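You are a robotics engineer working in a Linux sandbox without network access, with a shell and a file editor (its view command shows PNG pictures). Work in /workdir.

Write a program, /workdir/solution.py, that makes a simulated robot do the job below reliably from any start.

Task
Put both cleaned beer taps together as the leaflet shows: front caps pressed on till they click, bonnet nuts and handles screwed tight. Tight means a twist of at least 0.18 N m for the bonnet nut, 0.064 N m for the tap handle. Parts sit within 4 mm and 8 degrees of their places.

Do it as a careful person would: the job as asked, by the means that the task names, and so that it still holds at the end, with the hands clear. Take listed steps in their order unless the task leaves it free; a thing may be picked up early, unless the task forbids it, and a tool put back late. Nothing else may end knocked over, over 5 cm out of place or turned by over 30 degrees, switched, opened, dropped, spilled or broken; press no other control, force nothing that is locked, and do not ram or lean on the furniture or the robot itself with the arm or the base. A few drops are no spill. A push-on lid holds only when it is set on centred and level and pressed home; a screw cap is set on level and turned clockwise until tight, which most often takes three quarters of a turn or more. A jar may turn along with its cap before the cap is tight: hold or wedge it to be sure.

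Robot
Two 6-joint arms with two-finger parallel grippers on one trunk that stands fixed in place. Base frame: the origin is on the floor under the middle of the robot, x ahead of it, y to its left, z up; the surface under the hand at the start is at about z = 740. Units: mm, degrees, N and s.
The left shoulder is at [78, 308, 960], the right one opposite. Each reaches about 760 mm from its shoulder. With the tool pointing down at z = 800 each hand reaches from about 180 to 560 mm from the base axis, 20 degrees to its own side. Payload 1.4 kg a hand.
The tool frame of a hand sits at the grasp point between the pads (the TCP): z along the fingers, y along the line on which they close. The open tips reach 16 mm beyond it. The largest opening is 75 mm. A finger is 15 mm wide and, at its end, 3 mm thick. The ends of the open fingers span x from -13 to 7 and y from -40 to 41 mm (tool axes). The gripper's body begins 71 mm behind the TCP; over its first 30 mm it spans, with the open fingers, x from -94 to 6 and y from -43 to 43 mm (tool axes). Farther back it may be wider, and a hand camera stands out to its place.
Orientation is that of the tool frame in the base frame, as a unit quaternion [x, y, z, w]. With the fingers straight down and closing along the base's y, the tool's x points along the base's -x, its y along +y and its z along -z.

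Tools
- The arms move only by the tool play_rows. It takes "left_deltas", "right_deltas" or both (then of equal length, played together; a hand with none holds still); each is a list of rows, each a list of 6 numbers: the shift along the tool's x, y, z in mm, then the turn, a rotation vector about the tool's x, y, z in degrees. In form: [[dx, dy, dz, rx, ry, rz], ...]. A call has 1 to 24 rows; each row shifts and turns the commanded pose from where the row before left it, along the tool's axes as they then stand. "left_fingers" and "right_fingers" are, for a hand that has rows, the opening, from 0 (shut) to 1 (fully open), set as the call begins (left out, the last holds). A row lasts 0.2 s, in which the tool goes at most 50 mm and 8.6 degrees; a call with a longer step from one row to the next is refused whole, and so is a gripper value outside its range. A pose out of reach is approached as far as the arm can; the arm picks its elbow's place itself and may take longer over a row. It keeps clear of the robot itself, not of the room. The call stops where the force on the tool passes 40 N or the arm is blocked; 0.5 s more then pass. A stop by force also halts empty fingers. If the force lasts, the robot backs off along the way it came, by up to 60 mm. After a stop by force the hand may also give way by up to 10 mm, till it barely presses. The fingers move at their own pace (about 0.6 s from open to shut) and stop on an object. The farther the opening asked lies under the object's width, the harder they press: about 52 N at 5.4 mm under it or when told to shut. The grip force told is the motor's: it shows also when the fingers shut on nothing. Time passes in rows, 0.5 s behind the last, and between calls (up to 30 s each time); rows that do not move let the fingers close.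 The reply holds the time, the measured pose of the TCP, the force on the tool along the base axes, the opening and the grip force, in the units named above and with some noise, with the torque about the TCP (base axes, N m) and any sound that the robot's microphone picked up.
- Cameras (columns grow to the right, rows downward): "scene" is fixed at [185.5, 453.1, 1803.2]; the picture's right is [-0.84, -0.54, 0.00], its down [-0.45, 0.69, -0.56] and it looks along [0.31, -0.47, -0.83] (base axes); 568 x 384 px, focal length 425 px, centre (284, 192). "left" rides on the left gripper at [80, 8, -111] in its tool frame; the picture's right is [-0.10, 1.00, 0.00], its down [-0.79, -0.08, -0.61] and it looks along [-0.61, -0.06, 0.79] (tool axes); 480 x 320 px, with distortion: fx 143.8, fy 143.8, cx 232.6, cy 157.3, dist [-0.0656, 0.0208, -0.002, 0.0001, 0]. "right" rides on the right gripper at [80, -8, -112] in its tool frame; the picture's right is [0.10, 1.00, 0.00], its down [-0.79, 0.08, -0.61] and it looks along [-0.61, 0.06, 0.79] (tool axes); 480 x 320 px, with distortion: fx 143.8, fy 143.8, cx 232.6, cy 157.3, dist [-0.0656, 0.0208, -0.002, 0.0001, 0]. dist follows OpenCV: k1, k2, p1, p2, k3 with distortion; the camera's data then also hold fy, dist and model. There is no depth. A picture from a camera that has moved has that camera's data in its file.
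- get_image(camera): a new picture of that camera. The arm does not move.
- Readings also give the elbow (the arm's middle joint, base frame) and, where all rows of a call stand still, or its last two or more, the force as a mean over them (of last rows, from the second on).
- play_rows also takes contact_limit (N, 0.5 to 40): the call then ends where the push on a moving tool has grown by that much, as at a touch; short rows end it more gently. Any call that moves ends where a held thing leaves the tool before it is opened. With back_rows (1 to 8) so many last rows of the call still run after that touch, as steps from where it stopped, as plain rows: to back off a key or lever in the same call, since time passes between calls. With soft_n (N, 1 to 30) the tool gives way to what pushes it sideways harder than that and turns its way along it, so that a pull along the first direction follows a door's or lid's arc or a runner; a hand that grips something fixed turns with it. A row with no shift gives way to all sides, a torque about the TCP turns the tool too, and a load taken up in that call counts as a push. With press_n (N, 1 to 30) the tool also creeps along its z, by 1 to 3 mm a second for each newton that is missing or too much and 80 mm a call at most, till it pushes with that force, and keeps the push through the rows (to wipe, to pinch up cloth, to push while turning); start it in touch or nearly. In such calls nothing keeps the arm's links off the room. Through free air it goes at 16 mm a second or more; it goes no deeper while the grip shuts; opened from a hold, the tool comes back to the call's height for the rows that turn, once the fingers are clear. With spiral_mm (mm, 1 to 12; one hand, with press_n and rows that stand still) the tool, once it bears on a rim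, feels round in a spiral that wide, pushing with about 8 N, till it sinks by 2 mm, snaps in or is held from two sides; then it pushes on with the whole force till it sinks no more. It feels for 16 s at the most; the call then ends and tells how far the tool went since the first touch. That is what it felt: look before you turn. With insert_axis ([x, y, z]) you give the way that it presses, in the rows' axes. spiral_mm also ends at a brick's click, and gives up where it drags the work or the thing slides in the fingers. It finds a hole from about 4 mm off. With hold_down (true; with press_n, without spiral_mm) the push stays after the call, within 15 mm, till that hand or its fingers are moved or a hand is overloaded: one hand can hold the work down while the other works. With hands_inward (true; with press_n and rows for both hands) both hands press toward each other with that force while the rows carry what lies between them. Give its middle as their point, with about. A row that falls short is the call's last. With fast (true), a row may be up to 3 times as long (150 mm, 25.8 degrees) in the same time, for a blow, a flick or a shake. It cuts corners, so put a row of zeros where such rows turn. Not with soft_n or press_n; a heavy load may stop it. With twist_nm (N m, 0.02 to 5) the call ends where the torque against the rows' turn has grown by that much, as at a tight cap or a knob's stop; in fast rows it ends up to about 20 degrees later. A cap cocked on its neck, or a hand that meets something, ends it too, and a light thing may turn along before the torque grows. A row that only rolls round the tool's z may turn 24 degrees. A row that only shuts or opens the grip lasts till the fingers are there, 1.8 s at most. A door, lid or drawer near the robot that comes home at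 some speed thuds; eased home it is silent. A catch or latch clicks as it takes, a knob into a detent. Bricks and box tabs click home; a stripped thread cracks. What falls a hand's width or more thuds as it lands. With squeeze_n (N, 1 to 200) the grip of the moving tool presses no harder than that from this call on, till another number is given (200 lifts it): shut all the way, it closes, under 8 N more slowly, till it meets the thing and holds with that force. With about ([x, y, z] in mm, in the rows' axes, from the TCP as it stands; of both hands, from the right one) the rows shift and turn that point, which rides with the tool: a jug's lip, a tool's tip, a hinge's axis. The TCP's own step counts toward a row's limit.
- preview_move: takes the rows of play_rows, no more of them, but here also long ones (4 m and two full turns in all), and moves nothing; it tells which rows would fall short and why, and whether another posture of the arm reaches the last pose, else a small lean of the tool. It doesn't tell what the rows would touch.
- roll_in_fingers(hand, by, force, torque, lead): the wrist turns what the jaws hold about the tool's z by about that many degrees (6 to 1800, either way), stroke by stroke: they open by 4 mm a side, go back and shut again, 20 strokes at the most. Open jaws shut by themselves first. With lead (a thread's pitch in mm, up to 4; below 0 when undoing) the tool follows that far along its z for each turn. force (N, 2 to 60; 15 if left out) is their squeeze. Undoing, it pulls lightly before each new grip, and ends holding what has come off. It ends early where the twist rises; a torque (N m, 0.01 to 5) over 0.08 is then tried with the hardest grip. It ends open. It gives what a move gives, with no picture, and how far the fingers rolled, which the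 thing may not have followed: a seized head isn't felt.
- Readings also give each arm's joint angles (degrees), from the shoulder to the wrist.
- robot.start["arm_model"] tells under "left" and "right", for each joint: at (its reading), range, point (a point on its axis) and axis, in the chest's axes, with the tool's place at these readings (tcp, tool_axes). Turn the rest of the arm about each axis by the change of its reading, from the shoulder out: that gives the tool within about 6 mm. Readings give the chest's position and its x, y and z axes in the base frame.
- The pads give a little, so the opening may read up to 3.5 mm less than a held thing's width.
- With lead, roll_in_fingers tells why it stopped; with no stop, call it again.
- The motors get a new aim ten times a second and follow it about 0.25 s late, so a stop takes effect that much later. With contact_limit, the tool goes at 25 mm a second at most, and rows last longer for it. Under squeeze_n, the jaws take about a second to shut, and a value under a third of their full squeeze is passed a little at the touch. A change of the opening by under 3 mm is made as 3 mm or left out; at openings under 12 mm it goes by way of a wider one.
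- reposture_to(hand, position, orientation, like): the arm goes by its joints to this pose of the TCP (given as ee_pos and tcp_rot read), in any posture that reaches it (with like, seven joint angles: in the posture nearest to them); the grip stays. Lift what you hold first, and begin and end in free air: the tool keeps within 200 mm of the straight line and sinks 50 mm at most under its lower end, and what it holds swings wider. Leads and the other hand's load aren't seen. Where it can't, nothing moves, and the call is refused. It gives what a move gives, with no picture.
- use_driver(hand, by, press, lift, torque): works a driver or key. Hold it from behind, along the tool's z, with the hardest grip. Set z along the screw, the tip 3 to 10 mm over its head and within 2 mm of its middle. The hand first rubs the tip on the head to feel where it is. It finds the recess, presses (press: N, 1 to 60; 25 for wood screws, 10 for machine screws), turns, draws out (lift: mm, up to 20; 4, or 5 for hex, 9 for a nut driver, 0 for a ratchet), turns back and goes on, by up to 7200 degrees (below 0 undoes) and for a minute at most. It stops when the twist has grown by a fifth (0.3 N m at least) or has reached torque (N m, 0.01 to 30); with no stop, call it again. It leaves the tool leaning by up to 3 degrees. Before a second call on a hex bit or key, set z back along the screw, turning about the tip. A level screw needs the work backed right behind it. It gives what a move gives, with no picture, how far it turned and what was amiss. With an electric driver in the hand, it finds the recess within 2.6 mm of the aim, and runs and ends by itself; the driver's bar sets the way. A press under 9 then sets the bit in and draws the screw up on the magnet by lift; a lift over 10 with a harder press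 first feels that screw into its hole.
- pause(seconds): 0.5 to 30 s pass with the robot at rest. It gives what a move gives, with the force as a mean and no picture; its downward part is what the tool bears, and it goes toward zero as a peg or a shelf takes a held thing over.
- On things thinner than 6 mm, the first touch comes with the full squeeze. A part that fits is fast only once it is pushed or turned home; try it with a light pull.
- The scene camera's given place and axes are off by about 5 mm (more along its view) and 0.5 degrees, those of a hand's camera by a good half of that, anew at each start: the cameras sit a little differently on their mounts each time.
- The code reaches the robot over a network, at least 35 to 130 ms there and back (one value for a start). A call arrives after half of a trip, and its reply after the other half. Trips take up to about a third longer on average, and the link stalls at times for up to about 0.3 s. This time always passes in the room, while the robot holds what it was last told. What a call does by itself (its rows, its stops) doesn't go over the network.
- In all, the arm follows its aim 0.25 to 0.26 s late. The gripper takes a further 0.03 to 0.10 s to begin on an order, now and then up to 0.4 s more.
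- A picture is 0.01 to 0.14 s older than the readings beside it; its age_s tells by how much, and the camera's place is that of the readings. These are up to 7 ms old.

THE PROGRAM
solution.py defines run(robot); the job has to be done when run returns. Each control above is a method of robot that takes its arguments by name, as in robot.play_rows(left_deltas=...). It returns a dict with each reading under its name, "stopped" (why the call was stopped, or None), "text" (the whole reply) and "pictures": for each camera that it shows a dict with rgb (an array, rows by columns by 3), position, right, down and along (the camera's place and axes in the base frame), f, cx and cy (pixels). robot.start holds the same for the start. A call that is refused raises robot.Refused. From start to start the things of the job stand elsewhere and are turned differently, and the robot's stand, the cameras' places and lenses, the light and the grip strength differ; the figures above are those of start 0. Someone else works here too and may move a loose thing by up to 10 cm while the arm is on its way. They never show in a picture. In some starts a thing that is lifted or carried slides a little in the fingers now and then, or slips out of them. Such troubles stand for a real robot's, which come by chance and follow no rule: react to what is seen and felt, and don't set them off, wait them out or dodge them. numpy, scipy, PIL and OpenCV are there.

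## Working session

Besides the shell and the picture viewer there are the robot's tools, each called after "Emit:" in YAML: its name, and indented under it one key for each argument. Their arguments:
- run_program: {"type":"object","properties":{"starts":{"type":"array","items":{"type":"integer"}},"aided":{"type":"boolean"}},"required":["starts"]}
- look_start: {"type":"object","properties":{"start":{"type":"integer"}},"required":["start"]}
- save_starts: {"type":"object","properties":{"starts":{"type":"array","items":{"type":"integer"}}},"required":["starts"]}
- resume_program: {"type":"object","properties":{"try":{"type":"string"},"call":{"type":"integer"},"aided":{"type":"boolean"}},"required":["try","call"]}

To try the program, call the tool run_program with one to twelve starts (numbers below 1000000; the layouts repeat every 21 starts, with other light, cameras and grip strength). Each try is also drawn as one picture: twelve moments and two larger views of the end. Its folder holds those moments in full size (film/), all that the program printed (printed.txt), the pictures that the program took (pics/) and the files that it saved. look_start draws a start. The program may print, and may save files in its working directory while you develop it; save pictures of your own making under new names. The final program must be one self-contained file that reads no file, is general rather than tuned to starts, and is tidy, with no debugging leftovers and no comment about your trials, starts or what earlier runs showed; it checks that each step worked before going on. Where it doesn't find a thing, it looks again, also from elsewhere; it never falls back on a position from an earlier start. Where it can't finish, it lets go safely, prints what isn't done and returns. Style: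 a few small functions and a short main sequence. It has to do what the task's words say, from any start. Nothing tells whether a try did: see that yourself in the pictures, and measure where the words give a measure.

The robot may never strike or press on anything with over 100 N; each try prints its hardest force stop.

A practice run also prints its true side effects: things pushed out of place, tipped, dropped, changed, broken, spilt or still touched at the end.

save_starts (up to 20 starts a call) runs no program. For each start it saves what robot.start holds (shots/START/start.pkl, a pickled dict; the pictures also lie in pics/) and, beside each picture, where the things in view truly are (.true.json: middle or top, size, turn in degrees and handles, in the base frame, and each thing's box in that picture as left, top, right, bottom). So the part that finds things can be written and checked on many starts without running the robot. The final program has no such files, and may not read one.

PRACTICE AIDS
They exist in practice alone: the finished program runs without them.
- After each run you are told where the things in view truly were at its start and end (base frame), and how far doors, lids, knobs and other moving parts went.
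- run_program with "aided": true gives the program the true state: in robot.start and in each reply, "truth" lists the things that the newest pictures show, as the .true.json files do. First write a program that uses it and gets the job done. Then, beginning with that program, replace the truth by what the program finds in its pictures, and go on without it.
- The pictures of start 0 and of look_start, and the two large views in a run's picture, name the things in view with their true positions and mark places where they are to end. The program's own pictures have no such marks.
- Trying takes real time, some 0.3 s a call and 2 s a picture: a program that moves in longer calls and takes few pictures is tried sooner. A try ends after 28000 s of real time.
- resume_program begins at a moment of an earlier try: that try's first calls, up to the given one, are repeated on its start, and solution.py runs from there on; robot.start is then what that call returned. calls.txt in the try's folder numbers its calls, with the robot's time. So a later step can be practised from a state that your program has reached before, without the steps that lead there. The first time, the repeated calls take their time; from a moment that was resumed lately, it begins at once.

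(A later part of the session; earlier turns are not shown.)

```bash
cd /workdir; ls; wc -l src/*.py
```

```text
ba.py
body.py
cal10.pkl
cal10b.pkl
cal17.pkl
cal17b.pkl
cal3.pkl
cal3b.pkl
cal9.pkl
cal9b.pkl
db.pkl
dev.py
fit0.py
fit1.pkl
fit1.py
g.pkl
geo.py
kin.py
lag.pkl
lag.py
layouts.py
leaf.py
m2.py
mk.sh
mont.py
pics
plot.py
runs
sets.pkl
shots
solution.py
src
st.sh
start0
t1.py
t10.py
t11.py
t12.py
t13.py
t14.py
t15.py
t16.py
t17.py
t18.py
t19.py
t2.py
t20.py
t21.py
t22.py
t23.py
t24.py
t25.py
t26.py
t27.py
t28.py
t29.py
t3.py
t30.py
t31.py
t4.py
t5.py
t6.py
t7.py
t8.py
t9.py
tl.py
tl2.py
    35 src/aid.py
   139 src/arm.py
   142 src/arm0.py
    83 src/base.py
    92 src/bench.py
    28 src/e1.py
    37 src/e2.py
    47 src/e3.py
    46 src/e4.py
    32 src/e5.py
    34 src/e6.py
    28 src/e7.py
   103 src/job0.py
    11 src/m0.py
   110 src/models.py
   120 src/move.py
    19 src/rec.py
     2 src/st.py
   201 src/vision.py
  1309 total
```

```bash
cd /workdir/src; cat base.py vision.py models.py
```

```text
import functools
import itertools

import cv2
import numpy as np
from scipy.ndimage import gaussian_filter1d
from scipy.spatial import ConvexHull
from scipy.spatial.distance import cdist
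from scipy.spatial.transform import Rotation

# ---------------------------------------------------------------- geometry

X, Y, Z = np.eye(3)


def vec(*v):
    return np.array(v, float)


def norm(v):
    return np.linalg.norm(v, axis=-1)


def unit(v):
    return v / np.maximum(norm(v), 1e-12)[..., None]


def turn(rotvec):
    """Rotation matrix of a rotation vector in degrees."""
    return cv2.Rodrigues(np.radians(np.asarray(rotvec, float)))[0]


def turn_of(R):
    return Rotation.from_matrix(R).as_rotvec(degrees=True)


def frame(p=(0, 0, 0), R=np.eye(3)):
    T = np.eye(4)
    T[:3, :3], T[:3, 3] = R, p
    return T


def spin(rotvec):
    return frame(R=turn(rotvec))


inv = np.linalg.inv


def apply(T, points):
    return np.asarray(points, float) @ T[:3, :3].T + T[:3, 3]


def shifted(T, by):
    return frame(T[:3, 3] + by, T[:3, :3])


def nudged(T, step, pivot=None):
    """T turned by step[3:] about the pivot (else its own origin) and shifted by step[:3], along the outer axes."""
    pivot = T[:3, 3] if pivot is None else pivot
    R = turn(step[3:])
    return frame(pivot + R @ (T[:3, 3] - pivot) + step[:3], R @ T[:3, :3])


def step_to(A, B):
    """The step for which nudged(A, step) is B."""
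    return np.r_[B[:3, 3] - A[:3, 3], turn_of(B[:3, :3] @ A[:3, :3].T)]


def glide(poses, speed):
    """Poses along straight lines through the given ones, at most speed apart, easing in and out."""
    steps = [step_to(A, B) for A, B in zip(poses, poses[1:])]
    ends = np.cumsum([0] + [max(norm(s[:3]), norm(s[3:]) * 5.5, .01) for s in steps])
    eased = np.sin(np.linspace(-np.pi / 2, np.pi / 2, int(ends[-1] / speed * 1.5) + 3)[1:]) / 2 + .5
    places = np.interp(eased * ends[-1], ends, range(len(ends))) * .999999
    return np.array([nudged(poses[int(t)], steps[int(t)] * (t % 1)) for t in places])


def tool(p, yaw=0, pitch=0):
    """Tool pose whose z leans by pitch from straight down toward the heading yaw."""
    return frame(p, turn(Z * yaw) @ turn(-Y * pitch) @ np.diag([-1., 1, -1]))


# ---------------------------------------------------------------- shapes, and matching them to pictures

ANY, NOT_GREEN, BRIGHT, DARK = vec(0, 0, 0), vec(1.5, -3, 1.5), vec(.4, .2, .4), vec(-.3, -.4, -.3)


def edge(a, b, n1=X, n2=-X, cue=ANY, trust=1.):
    """Marks along the edge from a to b between faces with the normals n1 and n2; without those, a bare line."""
    a, b = np.array(a, float), np.array(b, float)
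    n = int(norm(b - a) / 1.2) + 1
    return np.c_[a + (b - a) * (np.arange(n)[:, None] + .5) / n, np.tile(np.r_[(b - a) / n, n1, n2, cue, trust], (n, 1))]


class Solid:
    """Convex solid. cue: colour weights that are higher inside its outline than outside; trust: weight of its edges."""

    def __init__(self, corners, cue=ANY, trust=1.):
        self.corners, self.cue, self.trust = np.array(corners, float), cue, trust
        hull = ConvexHull(self.corners)
        self.planes = np.unique(hull.equations.round(5), axis=0)
        marks = []
        for i, j in zip(*np.nonzero(hull.neighbors > np.arange(len(hull.neighbors))[:, None])):
            a, b = hull.points[np.delete(hull.simplices[i], j)]
            n1, n2 = hull.equations[[i, hull.neighbors[i, j]], :3]
            if n1 @ n2 < .9999:
                marks.append(edge(a, b, n1, n2, cue, trust))
        self.marks = np.vstack(marks)


def box(x, y, z, *look):
    return Solid(list(itertools.product(x, y, z)), *look)


def rod(a, b, radii, *look, sides=20):
    """Cylinder or cone from a to b."""
    a, b = np.array(a, float), np.array(b, float)
    u, v = np.linalg.svd([b - a])[2][1:]
    ring = np.array([u * np.cos(t) + v * np.sin(t) for t in np.arange(sides) * 2 * np.pi / sides])
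    radii = np.broadcast_to(radii, 2)
    return Solid(np.vstack([a + radii[0] * ring, b + radii[1] * ring]), *look)


class Shape:
    """Rigid set of solids and bare lines."""

    def __init__(self, solids, lines=()):
        self.solids = solids
        self.marks = np.vstack([np.zeros((0, 16))] + [s.marks for s in solids if s.trust] + list(lines))
        self.balls = np.reshape([np.r_[s.corners.mean(0), norm(s.corners - s.corners.mean(0)).max()] for s in solids], (-1, 4))

    def hides(self, eye, points, margin):
        """Which points lie behind a solid grown by margin."""
        hidden = np.zeros(len(points), bool)
        rays, centres = unit(points - eye), self.balls[:, :3] - eye
        near = (centres ** 2).sum(1) - np.maximum(rays @ centres.T, 0) ** 2 < (self.balls[:, 3] + 2 * abs(margin)) ** 2
        for solid, chosen in zip(self.solids, near.T):
            if chosen.any():
                a = solid.planes @ np.r_[eye, 1] - margin
                b = points[chosen] @ solid.planes[:, :3].T + solid.planes[:, 3] - margin
                t = a / np.where(a == b, 1e-9, a - b)
                enter = np.where(a > 0, np.where(b < 0, t, 2), 0).max(1)
                hidden[chosen] |= enter < np.where((a < 0) & (b > 0), t, 1).min(1)
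        return hidden

    def gaps(self, points, most):
        """Distance of each point from the solids, told up to most."""
        gaps = np.full(len(points), float(most))
        near = cdist(self.balls[:, :3], points) < self.balls[:, 3:] + most
        for solid, chosen in zip(self.solids, near):
            if chosen.any():
                gaps[chosen] = np.minimum(gaps[chosen], (points[chosen] @ solid.planes[:, :3].T + solid.planes[:, 3]).max(1))
        return gaps


class Picture:
    """A picture with its camera's pose; screens lists the (shape, pose, margin) that block parts of the view."""

    def __init__(self, shot):
        self.rgb = shot["rgb"].astype(np.float32)
        self.pose = frame(shot["position"], Rotation.from_matrix(np.transpose([shot["right"], shot["down"], shot["along"]])).as_matrix())
        self.f, self.centre = shot["f"], vec(shot["cx"], shot["cy"])
        self.dist = np.array(shot.get("dist", np.zeros(5)), float)
        self.screens = []

    @property
    def eye(self):
        return self.pose[:3, 3]

    def pixels(self, points):
        """Where the points show; far outside for those that the lens cannot see."""
        c = (points - self.eye) @ self.pose[:3, :3]
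        depth = np.maximum(c[..., 2], np.hypot(c[..., 0], c[..., 1]) / 2.6)
        x, y = c[..., 0] / depth, c[..., 1] / depth
        k1, k2, p1, p2, k3 = self.dist
        r2 = x * x + y * y
        g = 1 + r2 * (k1 + r2 * (k2 + r2 * k3))
        return self.centre + self.f * np.stack([x * g + 2 * p1 * x * y + p2 * (r2 + 2 * x * x),
                                                y * g + p1 * (r2 + 2 * y * y) + 2 * p2 * x * y], -1)

    def inside(self, uv, border=3):
        return ((uv > border) & (uv < vec(*self.rgb.shape[1::-1]) - 1 - border)).all(-1)

    def screened(self, points):
        hidden = np.zeros(len(points), bool)
        for shape, pose, margin in self.screens:
            hidden |= shape.hides(apply(inv(pose), self.eye), apply(inv(pose), points), margin)
        return hidden

    def colours(self, uv):
        flat = uv.reshape(len(uv), -1, 2).astype(np.float32)
        return cv2.remap(self.rgb, flat, None, cv2.INTER_CUBIC, borderMode=cv2.BORDER_REPLICATE).reshape(uv.shape[:-1] + (3,))

    def outline(self, shape, pose, most):
        """Visible edge points of a shape: places, pixels, outward normals in the picture, cues and trusts."""
        eye, m = apply(inv(pose), self.eye), shape.marks
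        sight = unit(eye - m[:, :3])
        facing = np.c_[(sight * m[:, 6:9]).sum(1), (sight * m[:, 9:12]).sum(1)]
        rim = facing[:, 0] * facing[:, 1] < 0
        keep = rim | ((facing.min(1) > 0) & ((m[:, 6:9] * m[:, 9:12]).sum(1) < .8))
        m, rim = m[keep], rim[keep]
        points = apply(pose, m[:, :3])
        uv = self.pixels(points)
        along = self.pixels(apply(pose, m[:, :3] + m[:, 3:6] * .1)) - uv
        length = norm(along) * 10 * self.inside(uv)
        i = np.flatnonzero(np.diff(np.cumsum(length) // max(1.5, length.sum() / most), prepend=0))
        i = i[~(shape.hides(eye, m[i, :3], -.1) | self.screened(points[i]))]
        normals = unit(along[i])[:, ::-1] * (1, -1)
        outward = self.pixels(apply(pose, m[i, :3] + .1 * (m[i, 6:9] + m[i, 9:12]))) - uv[i]
        normals *= np.where((outward * normals).sum(1) < 0, -1, 1)[:, None]
        return points[i], uv[i], normals, m[i, 12:15] * rim[i, None], m[i, 15] * np.where(rim[i], 1, .6)

    def edges_across(self, uv, normals, cues, reach):
        """Offsets and strengths of the clearest edges on each normal."""
        s = np.arange(-reach - 2, reach + 2.01, .5)
        sideways = normals[:, None, None, ::-1] * (1, -1) * vec(-1, 0, 1)[:, None]
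        strip = self.colours(uv[:, None, None] + s[:, None, None] * normals[:, None, None] + sideways)
        profile = strip.mean(2)
        slope = gaussian_filter1d(profile, 1.1, axis=1, order=1) * 2
        size = np.where(cues.any(1)[:, None], -(slope * cues[:, None]).sum(2), norm(slope) / 1.7)
        askew = (norm(strip[:, :, 2] - strip[:, :, 0]) / 2 / (norm(slope) + 3)) ** 2
        contrast = np.maximum(size - 1.5, 0) / (profile.mean(2) + 40)
        a, b, c = size[:, :-2], size[:, 1:-1], size[:, 2:]
        strength = (contrast / (contrast + .05) * np.exp(-askew / .3))[:, 1:-1] * ((b > a) & (b >= c))
        offset = s[1:-1] + .25 * (a - c) / np.minimum(a - 2 * b + c, -1e-6)
        best = np.argsort(-strength, 1)[:, :2 + int(reach / 4)]
        return np.take_along_axis(offset, best, 1), np.take_along_axis(strength, best, 1)


def align(A, offsets, strengths, trust, seeds, widths):
    """Climbs from each seed x to where the shifts A x meet edges; gives the best x, its score and the edges' weights."""
    x = seeds
    squares = (A[:, :, None] * A[:, None]).reshape(len(A), -1)
    for width in widths:
        miss = offsets - (x @ A.T)[..., None]
        pull = strengths * np.exp(-.5 * np.minimum((miss / width) ** 2, 50))
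        total = pull.sum(2) + .15
        weight = (1 - .15 / total) * trust
        score = np.log(total / .15) @ trust - (x ** 2).sum(1) / 2
        H = (weight @ squares).reshape(len(x), x.shape[1], -1) / width ** 2 + np.eye(x.shape[1])
        g = ((pull * miss).sum(2) / total * trust) @ A / width ** 2 - x
        x = x + np.linalg.solve(H, g[..., None])[..., 0]
    best = score.argmax()
    return x[best], score[best], weight[best]


class Match:
    """Pose of a shape from its edges in pictures. The columns of freedom are the steps by which it may be off."""

    def __init__(self, pictures, shape, pose, freedom, pivot=None, most=700):
        self.pose, self.step, self.support, self.seen, self.score = pose, np.zeros(6), 0, 0, 0
        self.information = np.zeros((6, 6))
        pivot = pose[:3, 3] if pivot is None else pivot
        x = np.zeros(freedom.shape[1])
        for limit in (24, 5, 1.5):
            views = [(p,) + p.outline(shape, self.pose, most / len(pictures) * (.6 if limit > 5 else 1)) for p in pictures]
            views = [v for v in views if len(v[1])]
            if not views:
                return
            J = np.vstack([self.shifts(p, points, uv, normals, pivot + self.step[:3]) for p, points, uv, normals, *_ in views])
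            A = J @ freedom
            spread = np.percentile(norm(A), 80)
            reach = np.clip(np.ceil(3 * spread), 1.5, limit)
            offsets, strengths = map(np.vstack, zip(*[p.edges_across(uv, normals, cues, reach) for p, _, uv, normals, cues, _ in views]))
            trust = np.concatenate([v[-1] for v in views])
            trust = trust * min(.5, 100 / trust.sum())
            seeds = x + np.random.default_rng(0).normal(size=(1 + int(8 * reach) * (limit > 5), len(x))) * 1.2
            seeds[0] = x
            widths = np.r_[np.geomspace(max(reach / 4, .6), .6, 8), .5, .5]
            x, self.score, weight = align(A, offsets + (A @ x)[:, None], strengths, trust, seeds, widths)
            self.step = freedom @ x
            self.pose = nudged(pose, self.step, pivot)
        self.information = J.T @ (J * weight[:, None]) / .5 ** 2
        self.support, self.seen = weight.sum() / trust.sum(), len(J)
        self.views, self.weight = views, weight / trust

    @staticmethod
    def shifts(picture, points, uv, normals, pivot):
        """How far each edge point moves along its normal for a unit step of the shape."""
        slope = np.stack([((picture.pixels(points + .05 * e) - uv) * normals).sum(1) / .05 for e in (X, Y, Z)], 1)
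        return np.c_[slope, np.radians(np.cross(points - pivot, slope))]


# ---------------------------------------------------------------- the station, the parts and the gripper
# The station's frame has its origin on the table, midway between the taps' necks; x points away from the robot.

LEFT, RIGHT = 1, -1
TAP_Y, BORE_Z, NECK_TOP, SPIGOT_X = 58, 100.5, 126.5, -29
BAR_TOP, SLOT_X, SLOT_Y = 128, 55.1, 112
TRAY_Y, TRAY_TOP = 300, 10
UNSEEN = (ANY, 0)


def span(middle, half):
    return middle - half, middle + half


def station_side(side):
    y, tray = side * TAP_Y, side * TRAY_Y
    return [
        box((-175, 54.7), span(tray, 100), (1, TRAY_TOP), NOT_GREEN),
        box(span(-60, 11.9), span(tray + 60, 11.9), (9, 30.3), ANY, .7),
        box(span(12, 9.8), span(tray - 40, 14.8), (9, 28.3), ANY, .7),
        box((-144, -106.5), span(tray + 60, 3.5), (9, 21.5), ANY, .5),
        rod((12, tray + 60, 9), (12, tray + 60, 22), 3.5, *UNSEEN, sides=8),
        box(span(-123, 12), span(tray, 9), (9, 17), *UNSEEN),
        rod((55, side * 100, 5), (55, side * 100, 76), 9, ANY, .3),
        box(span(SLOT_X, 3.5), span(side * SLOT_Y, 7.7), (BAR_TOP - 1, BAR_TOP + .2)),
        rod((35.3, y, BORE_Z), (41, y, BORE_Z), 17.1, ANY, .5),
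        rod((-21.3, y, BORE_Z), (36, y, BORE_Z), 13.9),
        rod((SPIGOT_X + 1, y, BORE_Z), (-20, y, BORE_Z), 9.7, ANY, .5),
        rod((SPIGOT_X, y, BORE_Z), (-27, y, BORE_Z), 8.2),
        rod((0, y, BORE_Z), (0, y, NECK_TOP), 12),
        rod((0, y, NECK_TOP - 1), (0, y, NECK_TOP + .2), 9, ANY, .5),
        rod((21.3, y, 90), (4.8, y, 46), 6, ANY, .5),
        box((15, 37), (y + side * 14, y + side * 32), (82, 105), *UNSEEN)]


STATION = Shape([box((-8.6, 91.1), span(0, 140), (1.5, 5.5), ANY, .7), box((40.2, 70), span(0, 134.7), (74.8, BAR_TOP))]
                + station_side(LEFT) + station_side(RIGHT))


def turned(profile, *look):
    """Convex body of revolution about z, from pairs of a height and a radius."""
    rings = [rod(Z * a, Z * b, (r, s)).corners for (a, r), (b, s) in zip(profile, profile[1:])]
    return Solid(np.unique(np.vstack(rings).round(6), axis=0), *look)


def hole(at, radius):
    return rod(Z * at * .9, Z * (at + np.sign(at) * .2), radius, DARK)


class Kind:
    """A kind of part; it goes on along its -z. grip: where along z it is held; width: the opening there."""

    def __init__(self, name, solids, grip, width, round=True):
        self.name, self.shape, self.grip, self.width, self.round = name, Shape(solids), grip, width, round
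        self.corners = np.vstack([s.corners for s in solids])
        self.half = self.corners[:, 2].max().round()
        heights = np.linspace(-self.half + width / 4, self.half - width / 4, 5)
        self.balls = np.array([(0, 0, z, min(width * .6, 25)) for z in heights])


BRASS = vec(.9, .1, -1)
PISTON = Kind("piston", [box(span(0, 5.5), span(0, 5.5), (-26, 15), BRASS), rod(Z * 14, Z * 34, 3.5, ANY, .6),
                         rod(Z * -25.9, Z * -34, (5.3, 1.5), ANY, .5), box((4, 5.7), span(0, 2.5), (-7.5, .5), DARK)], 10, 11, False)
CAP = Kind("front cap", [turned([(10, 11), (8, 13.2), (-10, 13.2)]), hole(-10, 10.3)], 2, 26.5)
LEVER = Kind("ball lever", [rod(Z * -6, Z * 34, 3.9), rod(Z * -34, Z * -16, 2.5, ANY, .5),
                            turned([(-11 - 8 * np.cos(a), 8 * np.sin(a)) for a in np.linspace(.35, 2.65, 7)])], 22, 8)
WASHER = Kind("ball washer", [rod(Z * -6, Z * 6, 8), hole(6, 4.4), hole(-6, 4.4)], 3, 16)
NUT = Kind("bonnet nut", [turned([(-11, 16.2), (8.5, 16.2), (11, 14)]), hole(11, 4.6), hole(-11, 12.3)], 2, 32.5)
COLLAR = Kind("brass collar", [rod(Z * -6, Z * 6, 10), hole(6, 4.6), hole(-6, 4.6)], 3, 20)
HANDLE = Kind("tap handle", [turned([(-47, 8), (28, 12.8), (38, 12.5), (44, 9.5), (47, 5)]), hole(-47, 4.3)], -5, 21)
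BADGE = Kind("badge", [rod((-3, 0, 10.7), (3, 0, 10.7), 24.8, sides=32), box(span(0, 2.8), span(0, 7), (-35.5, -12))],
             10.7, 49.6, False)

PAD = vec(1, 0, 9)
FINGER = [(7, 16, 1.5), (-3.5, 16, 1.5), (7, -14, 6.3), (-29, -14, 3), (7, -54, 22.5), (-60, -54, 20)]


@functools.lru_cache(None)
def gripper(opening):
    """What the gripper hides from its own camera."""
    solids = [box((-96, 10), span(0, 46), (-92, -68), *UNSEEN), rod((-44, 0, -220), (-44, 0, -90), 31, *UNSEEN, sides=10),
              box((-96, 10), span(0, opening / 2 + 27), (-74, -52), *UNSEEN)]
    for side, piece in itertools.product((LEFT, RIGHT), (FINGER[:4], FINGER[2:])):
        solids.append(Solid([(x, side * (opening / 2 + y), z) for x, z, thick in piece for y in (0, thick)], *UNSEEN))
    return Shape(solids)


def gripper_edges(side):
    """The edges that the open gripper shows to its own camera; the right one mirrors the left."""
    both = [[(7.6, 36.4, 8.7), (7.6, 39.3, -43.3)], [(-8.9, 36.9, 8.7), (-40.9, 38.4, -29.3)],
            [(7.6, 38.7, 14.7), (7.6, 43.8, -13.7), (7.6, 60, -53), (7.6, 60.7, -61.3)]]
    lines = both + [np.multiply(line, (1, -1, 1)) for line in both] + [
        [(-38.5, 27.4, -86), (-38.5, 27.4, -108)], [(-35, -26.6, -86), (-35, -26.6, -108)],
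        [(3, -56, -66.8), (-29, -56, -66.8)], [(7.1, -2, -74.7), (7.1, -22, -74.7)], [(7.1, 5, -64.6), (7.1, 26, -64.6)]]
    return Shape([], [edge(*np.multiply(ends, (1, side, 1))) for line in lines for ends in zip(line, line[1:])])


@functools.lru_cache(None)
def hand_balls(opening):
    """Balls (x, y, z, radius) that cover the hand with room to spare, but for the finger tips."""
    finger = [(6, 1, 15, 1), (1.5, 1, 15, 1), (-2.5, 1, 15, 1), (5, 1.5, 8, 2), (-1, 1.5, 8, 2), (-8, 1.5, 8, 2),
              (4, 2, 0, 3.5), (-5, 2, 0, 3.5), (-14, 2, 0, 3.5), (3, 3, -10, 5), (-10, 3, -10, 5), (-22, 3, -10, 5)]
    finger += [(x, 5, -22, 8) for x in (1, -15, -31)] + [(x, 8, -37, 12) for x in (-2, -22, -42)]
    finger += [(x, 12, -57, 17) for x in (-5, -30, -55, -75)]
    balls = [(x, side * (opening / 2 + y), z, r) for x, y, z, r in finger for side in (LEFT, RIGHT)]
    balls += [(x, y, -81, 22) for x in (-6, -31, -57, -82) for y in (-32, 0, 32)]
    balls += [(-44, 0, -115, 38), (-44, 0, -165, 46), (-44, 0, -200, 46), (84, 0, -116, 27)]
    return np.array(balls + [(x, 0, -150 + x * .35, 14) for x in (0, 25, 50)], float)
```

```bash
cd /workdir/src; cat arm.py move.py
```

```text
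# ---------------------------------------------------------------- the arms

JOINTS = [0, 1, 3, 4, 5, 6]


class Trouble(Exception):
    """A step did not go as planned."""


def wrapped(angle):
    return (angle + 180) % 360 - 180


class Chain:
    """Kinematics of one arm as its motors see it, in the robot's base frame."""

    def __init__(self, start, name):
        model = start["arm_model"][name]
        chest = frame(start["chest position"], np.transpose(start["chest axes"]))
        self.at = np.array(model["at"])[JOINTS]
        self.limits = np.array(model["range"])[JOINTS].T
        self.points = apply(chest, model["point"])[JOINTS]
        self.axes = unit(np.array(model["axis"])[JOINTS] @ chest[:3, :3].T)
        self.tcp = chest @ frame(model["tcp"], Rotation.from_matrix(np.transpose(model["tool_axes"])).as_matrix())

    def links(self, q):
        """Tool pose, and the joints' points and axes."""
        T, points, axes = np.eye(4), [], []
        for point, axis, angle in zip(self.points, self.axes, q - self.at):
            points.append(apply(T, point))
            axes.append(T[:3, :3] @ axis)
            R = turn(axis * angle)
            T = T @ frame(point - R @ point, R)
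        return T @ self.tcp, np.array(points), np.array(axes)

    def pose(self, q):
        return self.links(q)[0]

    def jacobian(self, q, at=(0, 0, 0)):
        T, points, axes = self.links(q)
        return np.vstack([np.radians(np.cross(axes, apply(T, at) - points)).T, axes.T])

    def load(self, q):
        """Torque of the arm's own weight on each joint, N m."""
        T, p, axes = self.links(q)
        centres = np.array([p[0], (p[1] + p[2]) / 2, (p[2] + p[3]) / 2, (p[3] + p[4]) / 2, p[5], apply(T, (-42, 0, -100))])
        weights = np.triu(np.ones((6, 6))) * vec(0, 1.47, .98, .47, .4, .7) * 9.81e-3
        levers = weights @ centres - weights.sum(1)[:, None] * p
        return levers[:, 0] * axes[:, 1] - levers[:, 1] * axes[:, 0]

    def solve(self, T):
        """Joint angles for one or many tool poses, and the degrees left to the nearest limit."""
        p, axes = self.points, self.axes
        wrist = p[5] + axes[5] * (axes[5] @ (p[4] - p[5]))

        def in_plane(T):
            """The wrist's place and axes in the arm's upright plane, as complex numbers."""
            M = T @ inv(self.tcp)
            w, roll = M[..., :3, :3] @ wrist + M[..., :3, 3] - p[0], M[..., :3, :3] @ axes[5]
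            out = unit(w * (1, 1, 0))
            flat = lambda v: (v * out).sum(-1) + 1j * v[..., 2]
            pitch = flat(roll) / abs(flat(roll))
            swing = np.einsum("...i,...ij->...j", out * pitch.imag[..., None] - Z * pitch.real[..., None], M[..., :3, :3])
            return (flat, flat(w), pitch, np.arctan2(out[..., 1], out[..., 0]) * np.sign(axes[0, 2]),
                    -np.arcsin((roll * np.cross(Z, out)).sum(-1).clip(-1, 1)),
                    -np.arctan2(np.cross(axes[4], swing) @ axes[5], swing @ axes[4]))

        flat, w0, pitch0, *angles0 = in_plane(self.tcp)
        _, w, pitch, *angles = in_plane(T)
        upper, fore = flat(p[2] - p[1]), flat(p[3] - p[2])
        reach = w - (w0 - flat(p[3] - p[0])) * pitch / pitch0 - flat(p[1] - p[0])
        bend = np.arccos(np.clip((abs(reach) ** 2 - abs(upper) ** 2 - abs(fore) ** 2) / (2 * abs(upper * fore)), -1, 1))
        elbow = bend + np.angle(fore / upper)
        shoulder = -np.angle(reach / (upper + fore * np.exp(-1j * elbow)))
        base, swing, roll = (a - a0 for a, a0 in zip(angles, angles0))
        q = wrapped(self.at + np.degrees(np.stack([base, shoulder, elbow, -np.angle(pitch / pitch0) - shoulder - elbow, swing, roll], -1)))
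        return q, np.minimum(np.minimum(q - self.limits[0], self.limits[1] - q).min(-1), (np.degrees(bend) - 12) / 2)


class Calibration:
    """Kalman filter for where the tool and its camera truly are in the station's frame."""

    BASE, ZERO, BEND, MOUNT, WANDER = (slice(i, i + 6) for i in range(0, 30, 6))
    SPREAD = np.r_[15, 15, 5, .7, .7, 1.5, 1.5, 1.5, 1.5, 2.5, 2, 2, 0, .15, .25, .6, .4, .3,
                   2.5, 2, 3, .35, .35, .35, .8, .8, .8, .2, .2, .2]

    def __init__(self, chain, station, mount):
        self.chain, self.base, self.nominal_mount = chain, inv(station), mount
        self.x, self.P = np.zeros(30), np.diag(self.SPREAD ** 2)
        self.last = chain.at

    def tool(self, q, x=None):
        x = self.x if x is None else x
        T = self.chain.pose(q + x[self.ZERO] + x[self.BEND] * self.chain.load(q))
        return nudged(self.base @ nudged(T, x[self.BASE], self.chain.points[0]), x[self.WANDER])

    def mount(self, x=None):
        return nudged(self.nominal_mount, (self.x if x is None else x)[self.MOUNT])

    def rough(self, T):
        """Joint angles and their margins for many poses at once."""
        q, margin = self.chain.solve(inv(nudged(np.eye(4), self.x[self.BASE], self.chain.points[0])) @ inv(self.base) @ T)
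        return q - self.x[self.ZERO], margin - 3

    def solve(self, T):
        q = self.rough(T)[0]
        for _ in range(3):
            aim = self.chain.pose(q)
            q = q + self.chain.solve(aim @ inv(self.tool(q)) @ T)[0] - self.chain.solve(aim)[0]
        if abs(step_to(self.tool(q), T)).max() > 1 or (q != q.clip(*self.chain.limits)).any():
            raise Trouble("a pose is out of reach")
        return q

    def travel(self, q):
        """What the model leaves unexplained is forgotten as the arm moves on."""
        keep = np.ones(30)
        keep[self.WANDER] = .9 * np.exp(-norm(q - self.last) / 30)
        self.x, self.last = self.x * keep, q
        self.P = self.P * np.outer(keep, keep) + np.diag(self.SPREAD ** 2 * (1 - keep ** 2))

    def sight(self, picture, shape, camera, doubt=0.):
        """Matches a shape in whose frame the camera should be at camera(x); gives the match and the update."""
        picture.pose = camera(self.x)
        H = np.array([step_to(picture.pose, camera(self.x + .01 * e)) * 100 for e in np.eye(30)]).T
        extra = np.diag(vec(1, 1, 1, .3, .3, .3) * doubt) ** 2
        S = H @ self.P @ H.T + extra
        match = Match([picture], shape, np.eye(4), np.linalg.cholesky(S) * 1.3, picture.eye)
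        found = inv(match.pose) @ picture.pose
        gain = self.P @ H.T @ np.linalg.inv(S)
        after = np.linalg.inv(np.linalg.inv(S) + match.information)
        return match, gain @ step_to(picture.pose, found), gain @ (S - after) @ gain.T

    def learn(self, match, dx, dP):
        self.match = match
        if match.support > .4:
            self.x, self.P = self.x + dx, self.P - dP
        return match.support > .4


class Arm:
    """Moves one arm to true poses in the station's frame, in spite of the friction in its soft joints."""

    SAG = vec(0, .15, .35, -.15, 0, 0)
    KNEE = vec(.13, .1, .16, .2, .08, .14)
    GAIN = vec(.92, .95, .98, .86, .73, .89)
    SCATTER = vec(.07, .13, .17, .12, .07, .07)
    STIFFNESS = np.radians(vec(80, 80, 80, 10, 10, 10))

    def __init__(self, robot, side, station):
        self.robot, self.side, self.name = robot, side, "left" if side == LEFT else "right"
        self.chain = Chain(robot.start, self.name)
        self.read(robot.start)
        self.command, self.held = None, None
        picture = Picture(robot.start["pictures"][self.name])
        self.model = Calibration(self.chain, station, inv(self.chain.pose(self.q)) @ picture.pose)
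        self.model.learn(*self.model.sight(picture, gripper_edges(side), self.model.mount))

    def read(self, reply):
        told = frame(reply[self.name + "_ee_pos"], Rotation.from_quat(reply[self.name + "_tcp_rot"]).as_matrix())
        q = np.array(reply[self.name + "_joint angles"])[JOINTS]
        J = self.chain.jacobian(q)
        self.q = q + np.linalg.solve(J.T @ J + np.eye(6), J.T @ step_to(self.chain.pose(q), told))
        self.reply, self.width = reply, reply[self.name + "_gripper_width"]

    @property
    def pose(self):
        return self.model.tool(self.q)

    def picture(self, screens):
        """A new picture, placed by the station's edges in it; the calibration learns from it."""
        picture, model = Picture(self.robot.get_image(camera=self.name)["pictures"][self.name]), self.model
        model.travel(self.q)
        picture.screens = screens + [(gripper(round(self.width)), self.pose, 2)]
        picture.placed = model.learn(*model.sight(picture, STATION, lambda x: model.tool(self.q, x) @ model.mount(x)))
        picture.pose = self.pose @ model.mount()
        picture.screens = [(gripper(round(self.width)), self.pose, 1)]
        return picture

    def friction(self, q):
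        """How far each joint's aim has to lead before the joint moves."""
        _, points, axes = self.chain.links(q)
        out = (points[2:4] - points[1]) @ np.cross(axes[1], Z)
        return vec(.42, np.clip(.51 + .00176 * out.sum(), .6, 1.8), .98, .98, .75, .78)

    def reposture(self, q):
        """Goes by the joints; after this the commanded pose is known exactly."""
        T = self.chain.pose(q - self.SAG)
        self.read(self.robot.reposture_to(hand=self.name, position=T[:3, 3].tolist(), like=np.insert(q, 2, 0).tolist(),
                                          orientation=Rotation.from_matrix(T[:3, :3]).as_quat().tolist()))
        self.command = T

    def rows(self, rows, **options):
        self.read(self.robot.play_rows(**{self.name + "_deltas": rows}, **options))
        if self.reply["stopped"]:
            self.command = self.chain.pose(self.q - self.SAG)
            raise Trouble(self.reply["stopped"])

    def play(self, aims, **options):
        rows = []
        for q in aims:
            step = step_to(self.command, self.chain.pose(np.clip(q - self.SAG, *self.chain.limits)))
            n = int(max(norm(step[:3]) / 48, norm(step[3:]) / 8.4)) + 1
            for _ in range(n):
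                rows.append((step.reshape(2, 3) / n @ self.command[:3, :3]).ravel().tolist())
                self.command = nudged(self.command, step / n)
        for i in range(0, len(rows), 24):
            self.rows(rows[i:i + 24], **options)

    def fingers(self, opening, squeeze=200):
        self.rows([[0] * 6], squeeze_n=squeeze, **{self.name + "_fingers": min(opening / 75, 1)})

    def follow(self, poses):
        """One pose for each row; every joint's aim leads by its friction."""
        path = [self.q] + [self.model.solve(T) for T in poses]
        lead, aims = np.zeros(6), []
        for a, b in zip(path, path[1:]):
            lead = np.clip(lead + (b - a) / .15, -1, 1)
            aims.append(b + lead * self.friction(b))
        self.play(aims + [aims[-1], path[-1]])

    def line(self, *goals, speed=30):
        self.follow(glide([self.pose, *goals], speed))

    def bearing(self, q, force, at):
        """How far each joint's aim has to lead for the tool's point `at` to press with this force."""
        return np.degrees(force @ self.chain.jacobian(q, at)[:3]) / 1000 / self.STIFFNESS

    def pulse(self, dq, extra=0):
        """A small step of some joints while the others stick."""
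        beyond = self.KNEE * np.log(np.expm1(np.clip(abs(dq) / self.GAIN / self.KNEE, .01, 200)))
        aim = self.q + np.sign(dq) * (self.friction(self.q) + beyond + extra)
        self.play([aim, aim, self.q + dq * .8])

    def best_step(self, error, tolerance, at):
        """Joint step with the least expected error; joints that would only add scatter stay still."""
        J = np.array([step_to(self.pose @ frame(at), self.model.tool(self.q + .1 * e) @ frame(at)) * 10 for e in np.eye(6)]).T
        A, b = J / tolerance[:, None], error / tolerance
        gain = (A ** 2).sum(0)
        best = (b @ b, np.zeros(6))
        for used in map(np.array, list(itertools.product((False, True), repeat=6))[1:]):
            dq, B = np.zeros(6), A[:, used]
            dq[used] = np.linalg.solve(B.T @ B + np.diag(.04 * gain[used]), B.T @ b)
            cost = ((b - A @ dq) ** 2).sum() + gain[used] @ (self.SCATTER ** 2 + .04 * dq ** 2)[used]
            best = min(best, (cost, dq), key=lambda c: c[0])
        return best[1]

    def settle(self, goal, tolerance, at=PAD, lean=1.2):
        """Pulses until the tool's point `at` is within the tolerance along each axis."""
        tolerance, extra = np.r_[np.broadcast_to(tolerance, 3), [lean] * 3], np.zeros((2, 6))
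        for _ in range(12):
            error = step_to(self.pose @ frame(at), goal @ frame(at))
            dq = self.best_step(error, tolerance, at) * (abs(error) > tolerance).any()
            if not dq.any():
                return
            before, way = self.q, (dq > 0).astype(int)
            self.pulse(dq, extra[way, range(6)])
            extra[way, range(6)] += np.clip(.6 * (dq - self.q + before) * np.sign(dq), -.3, .3)
```

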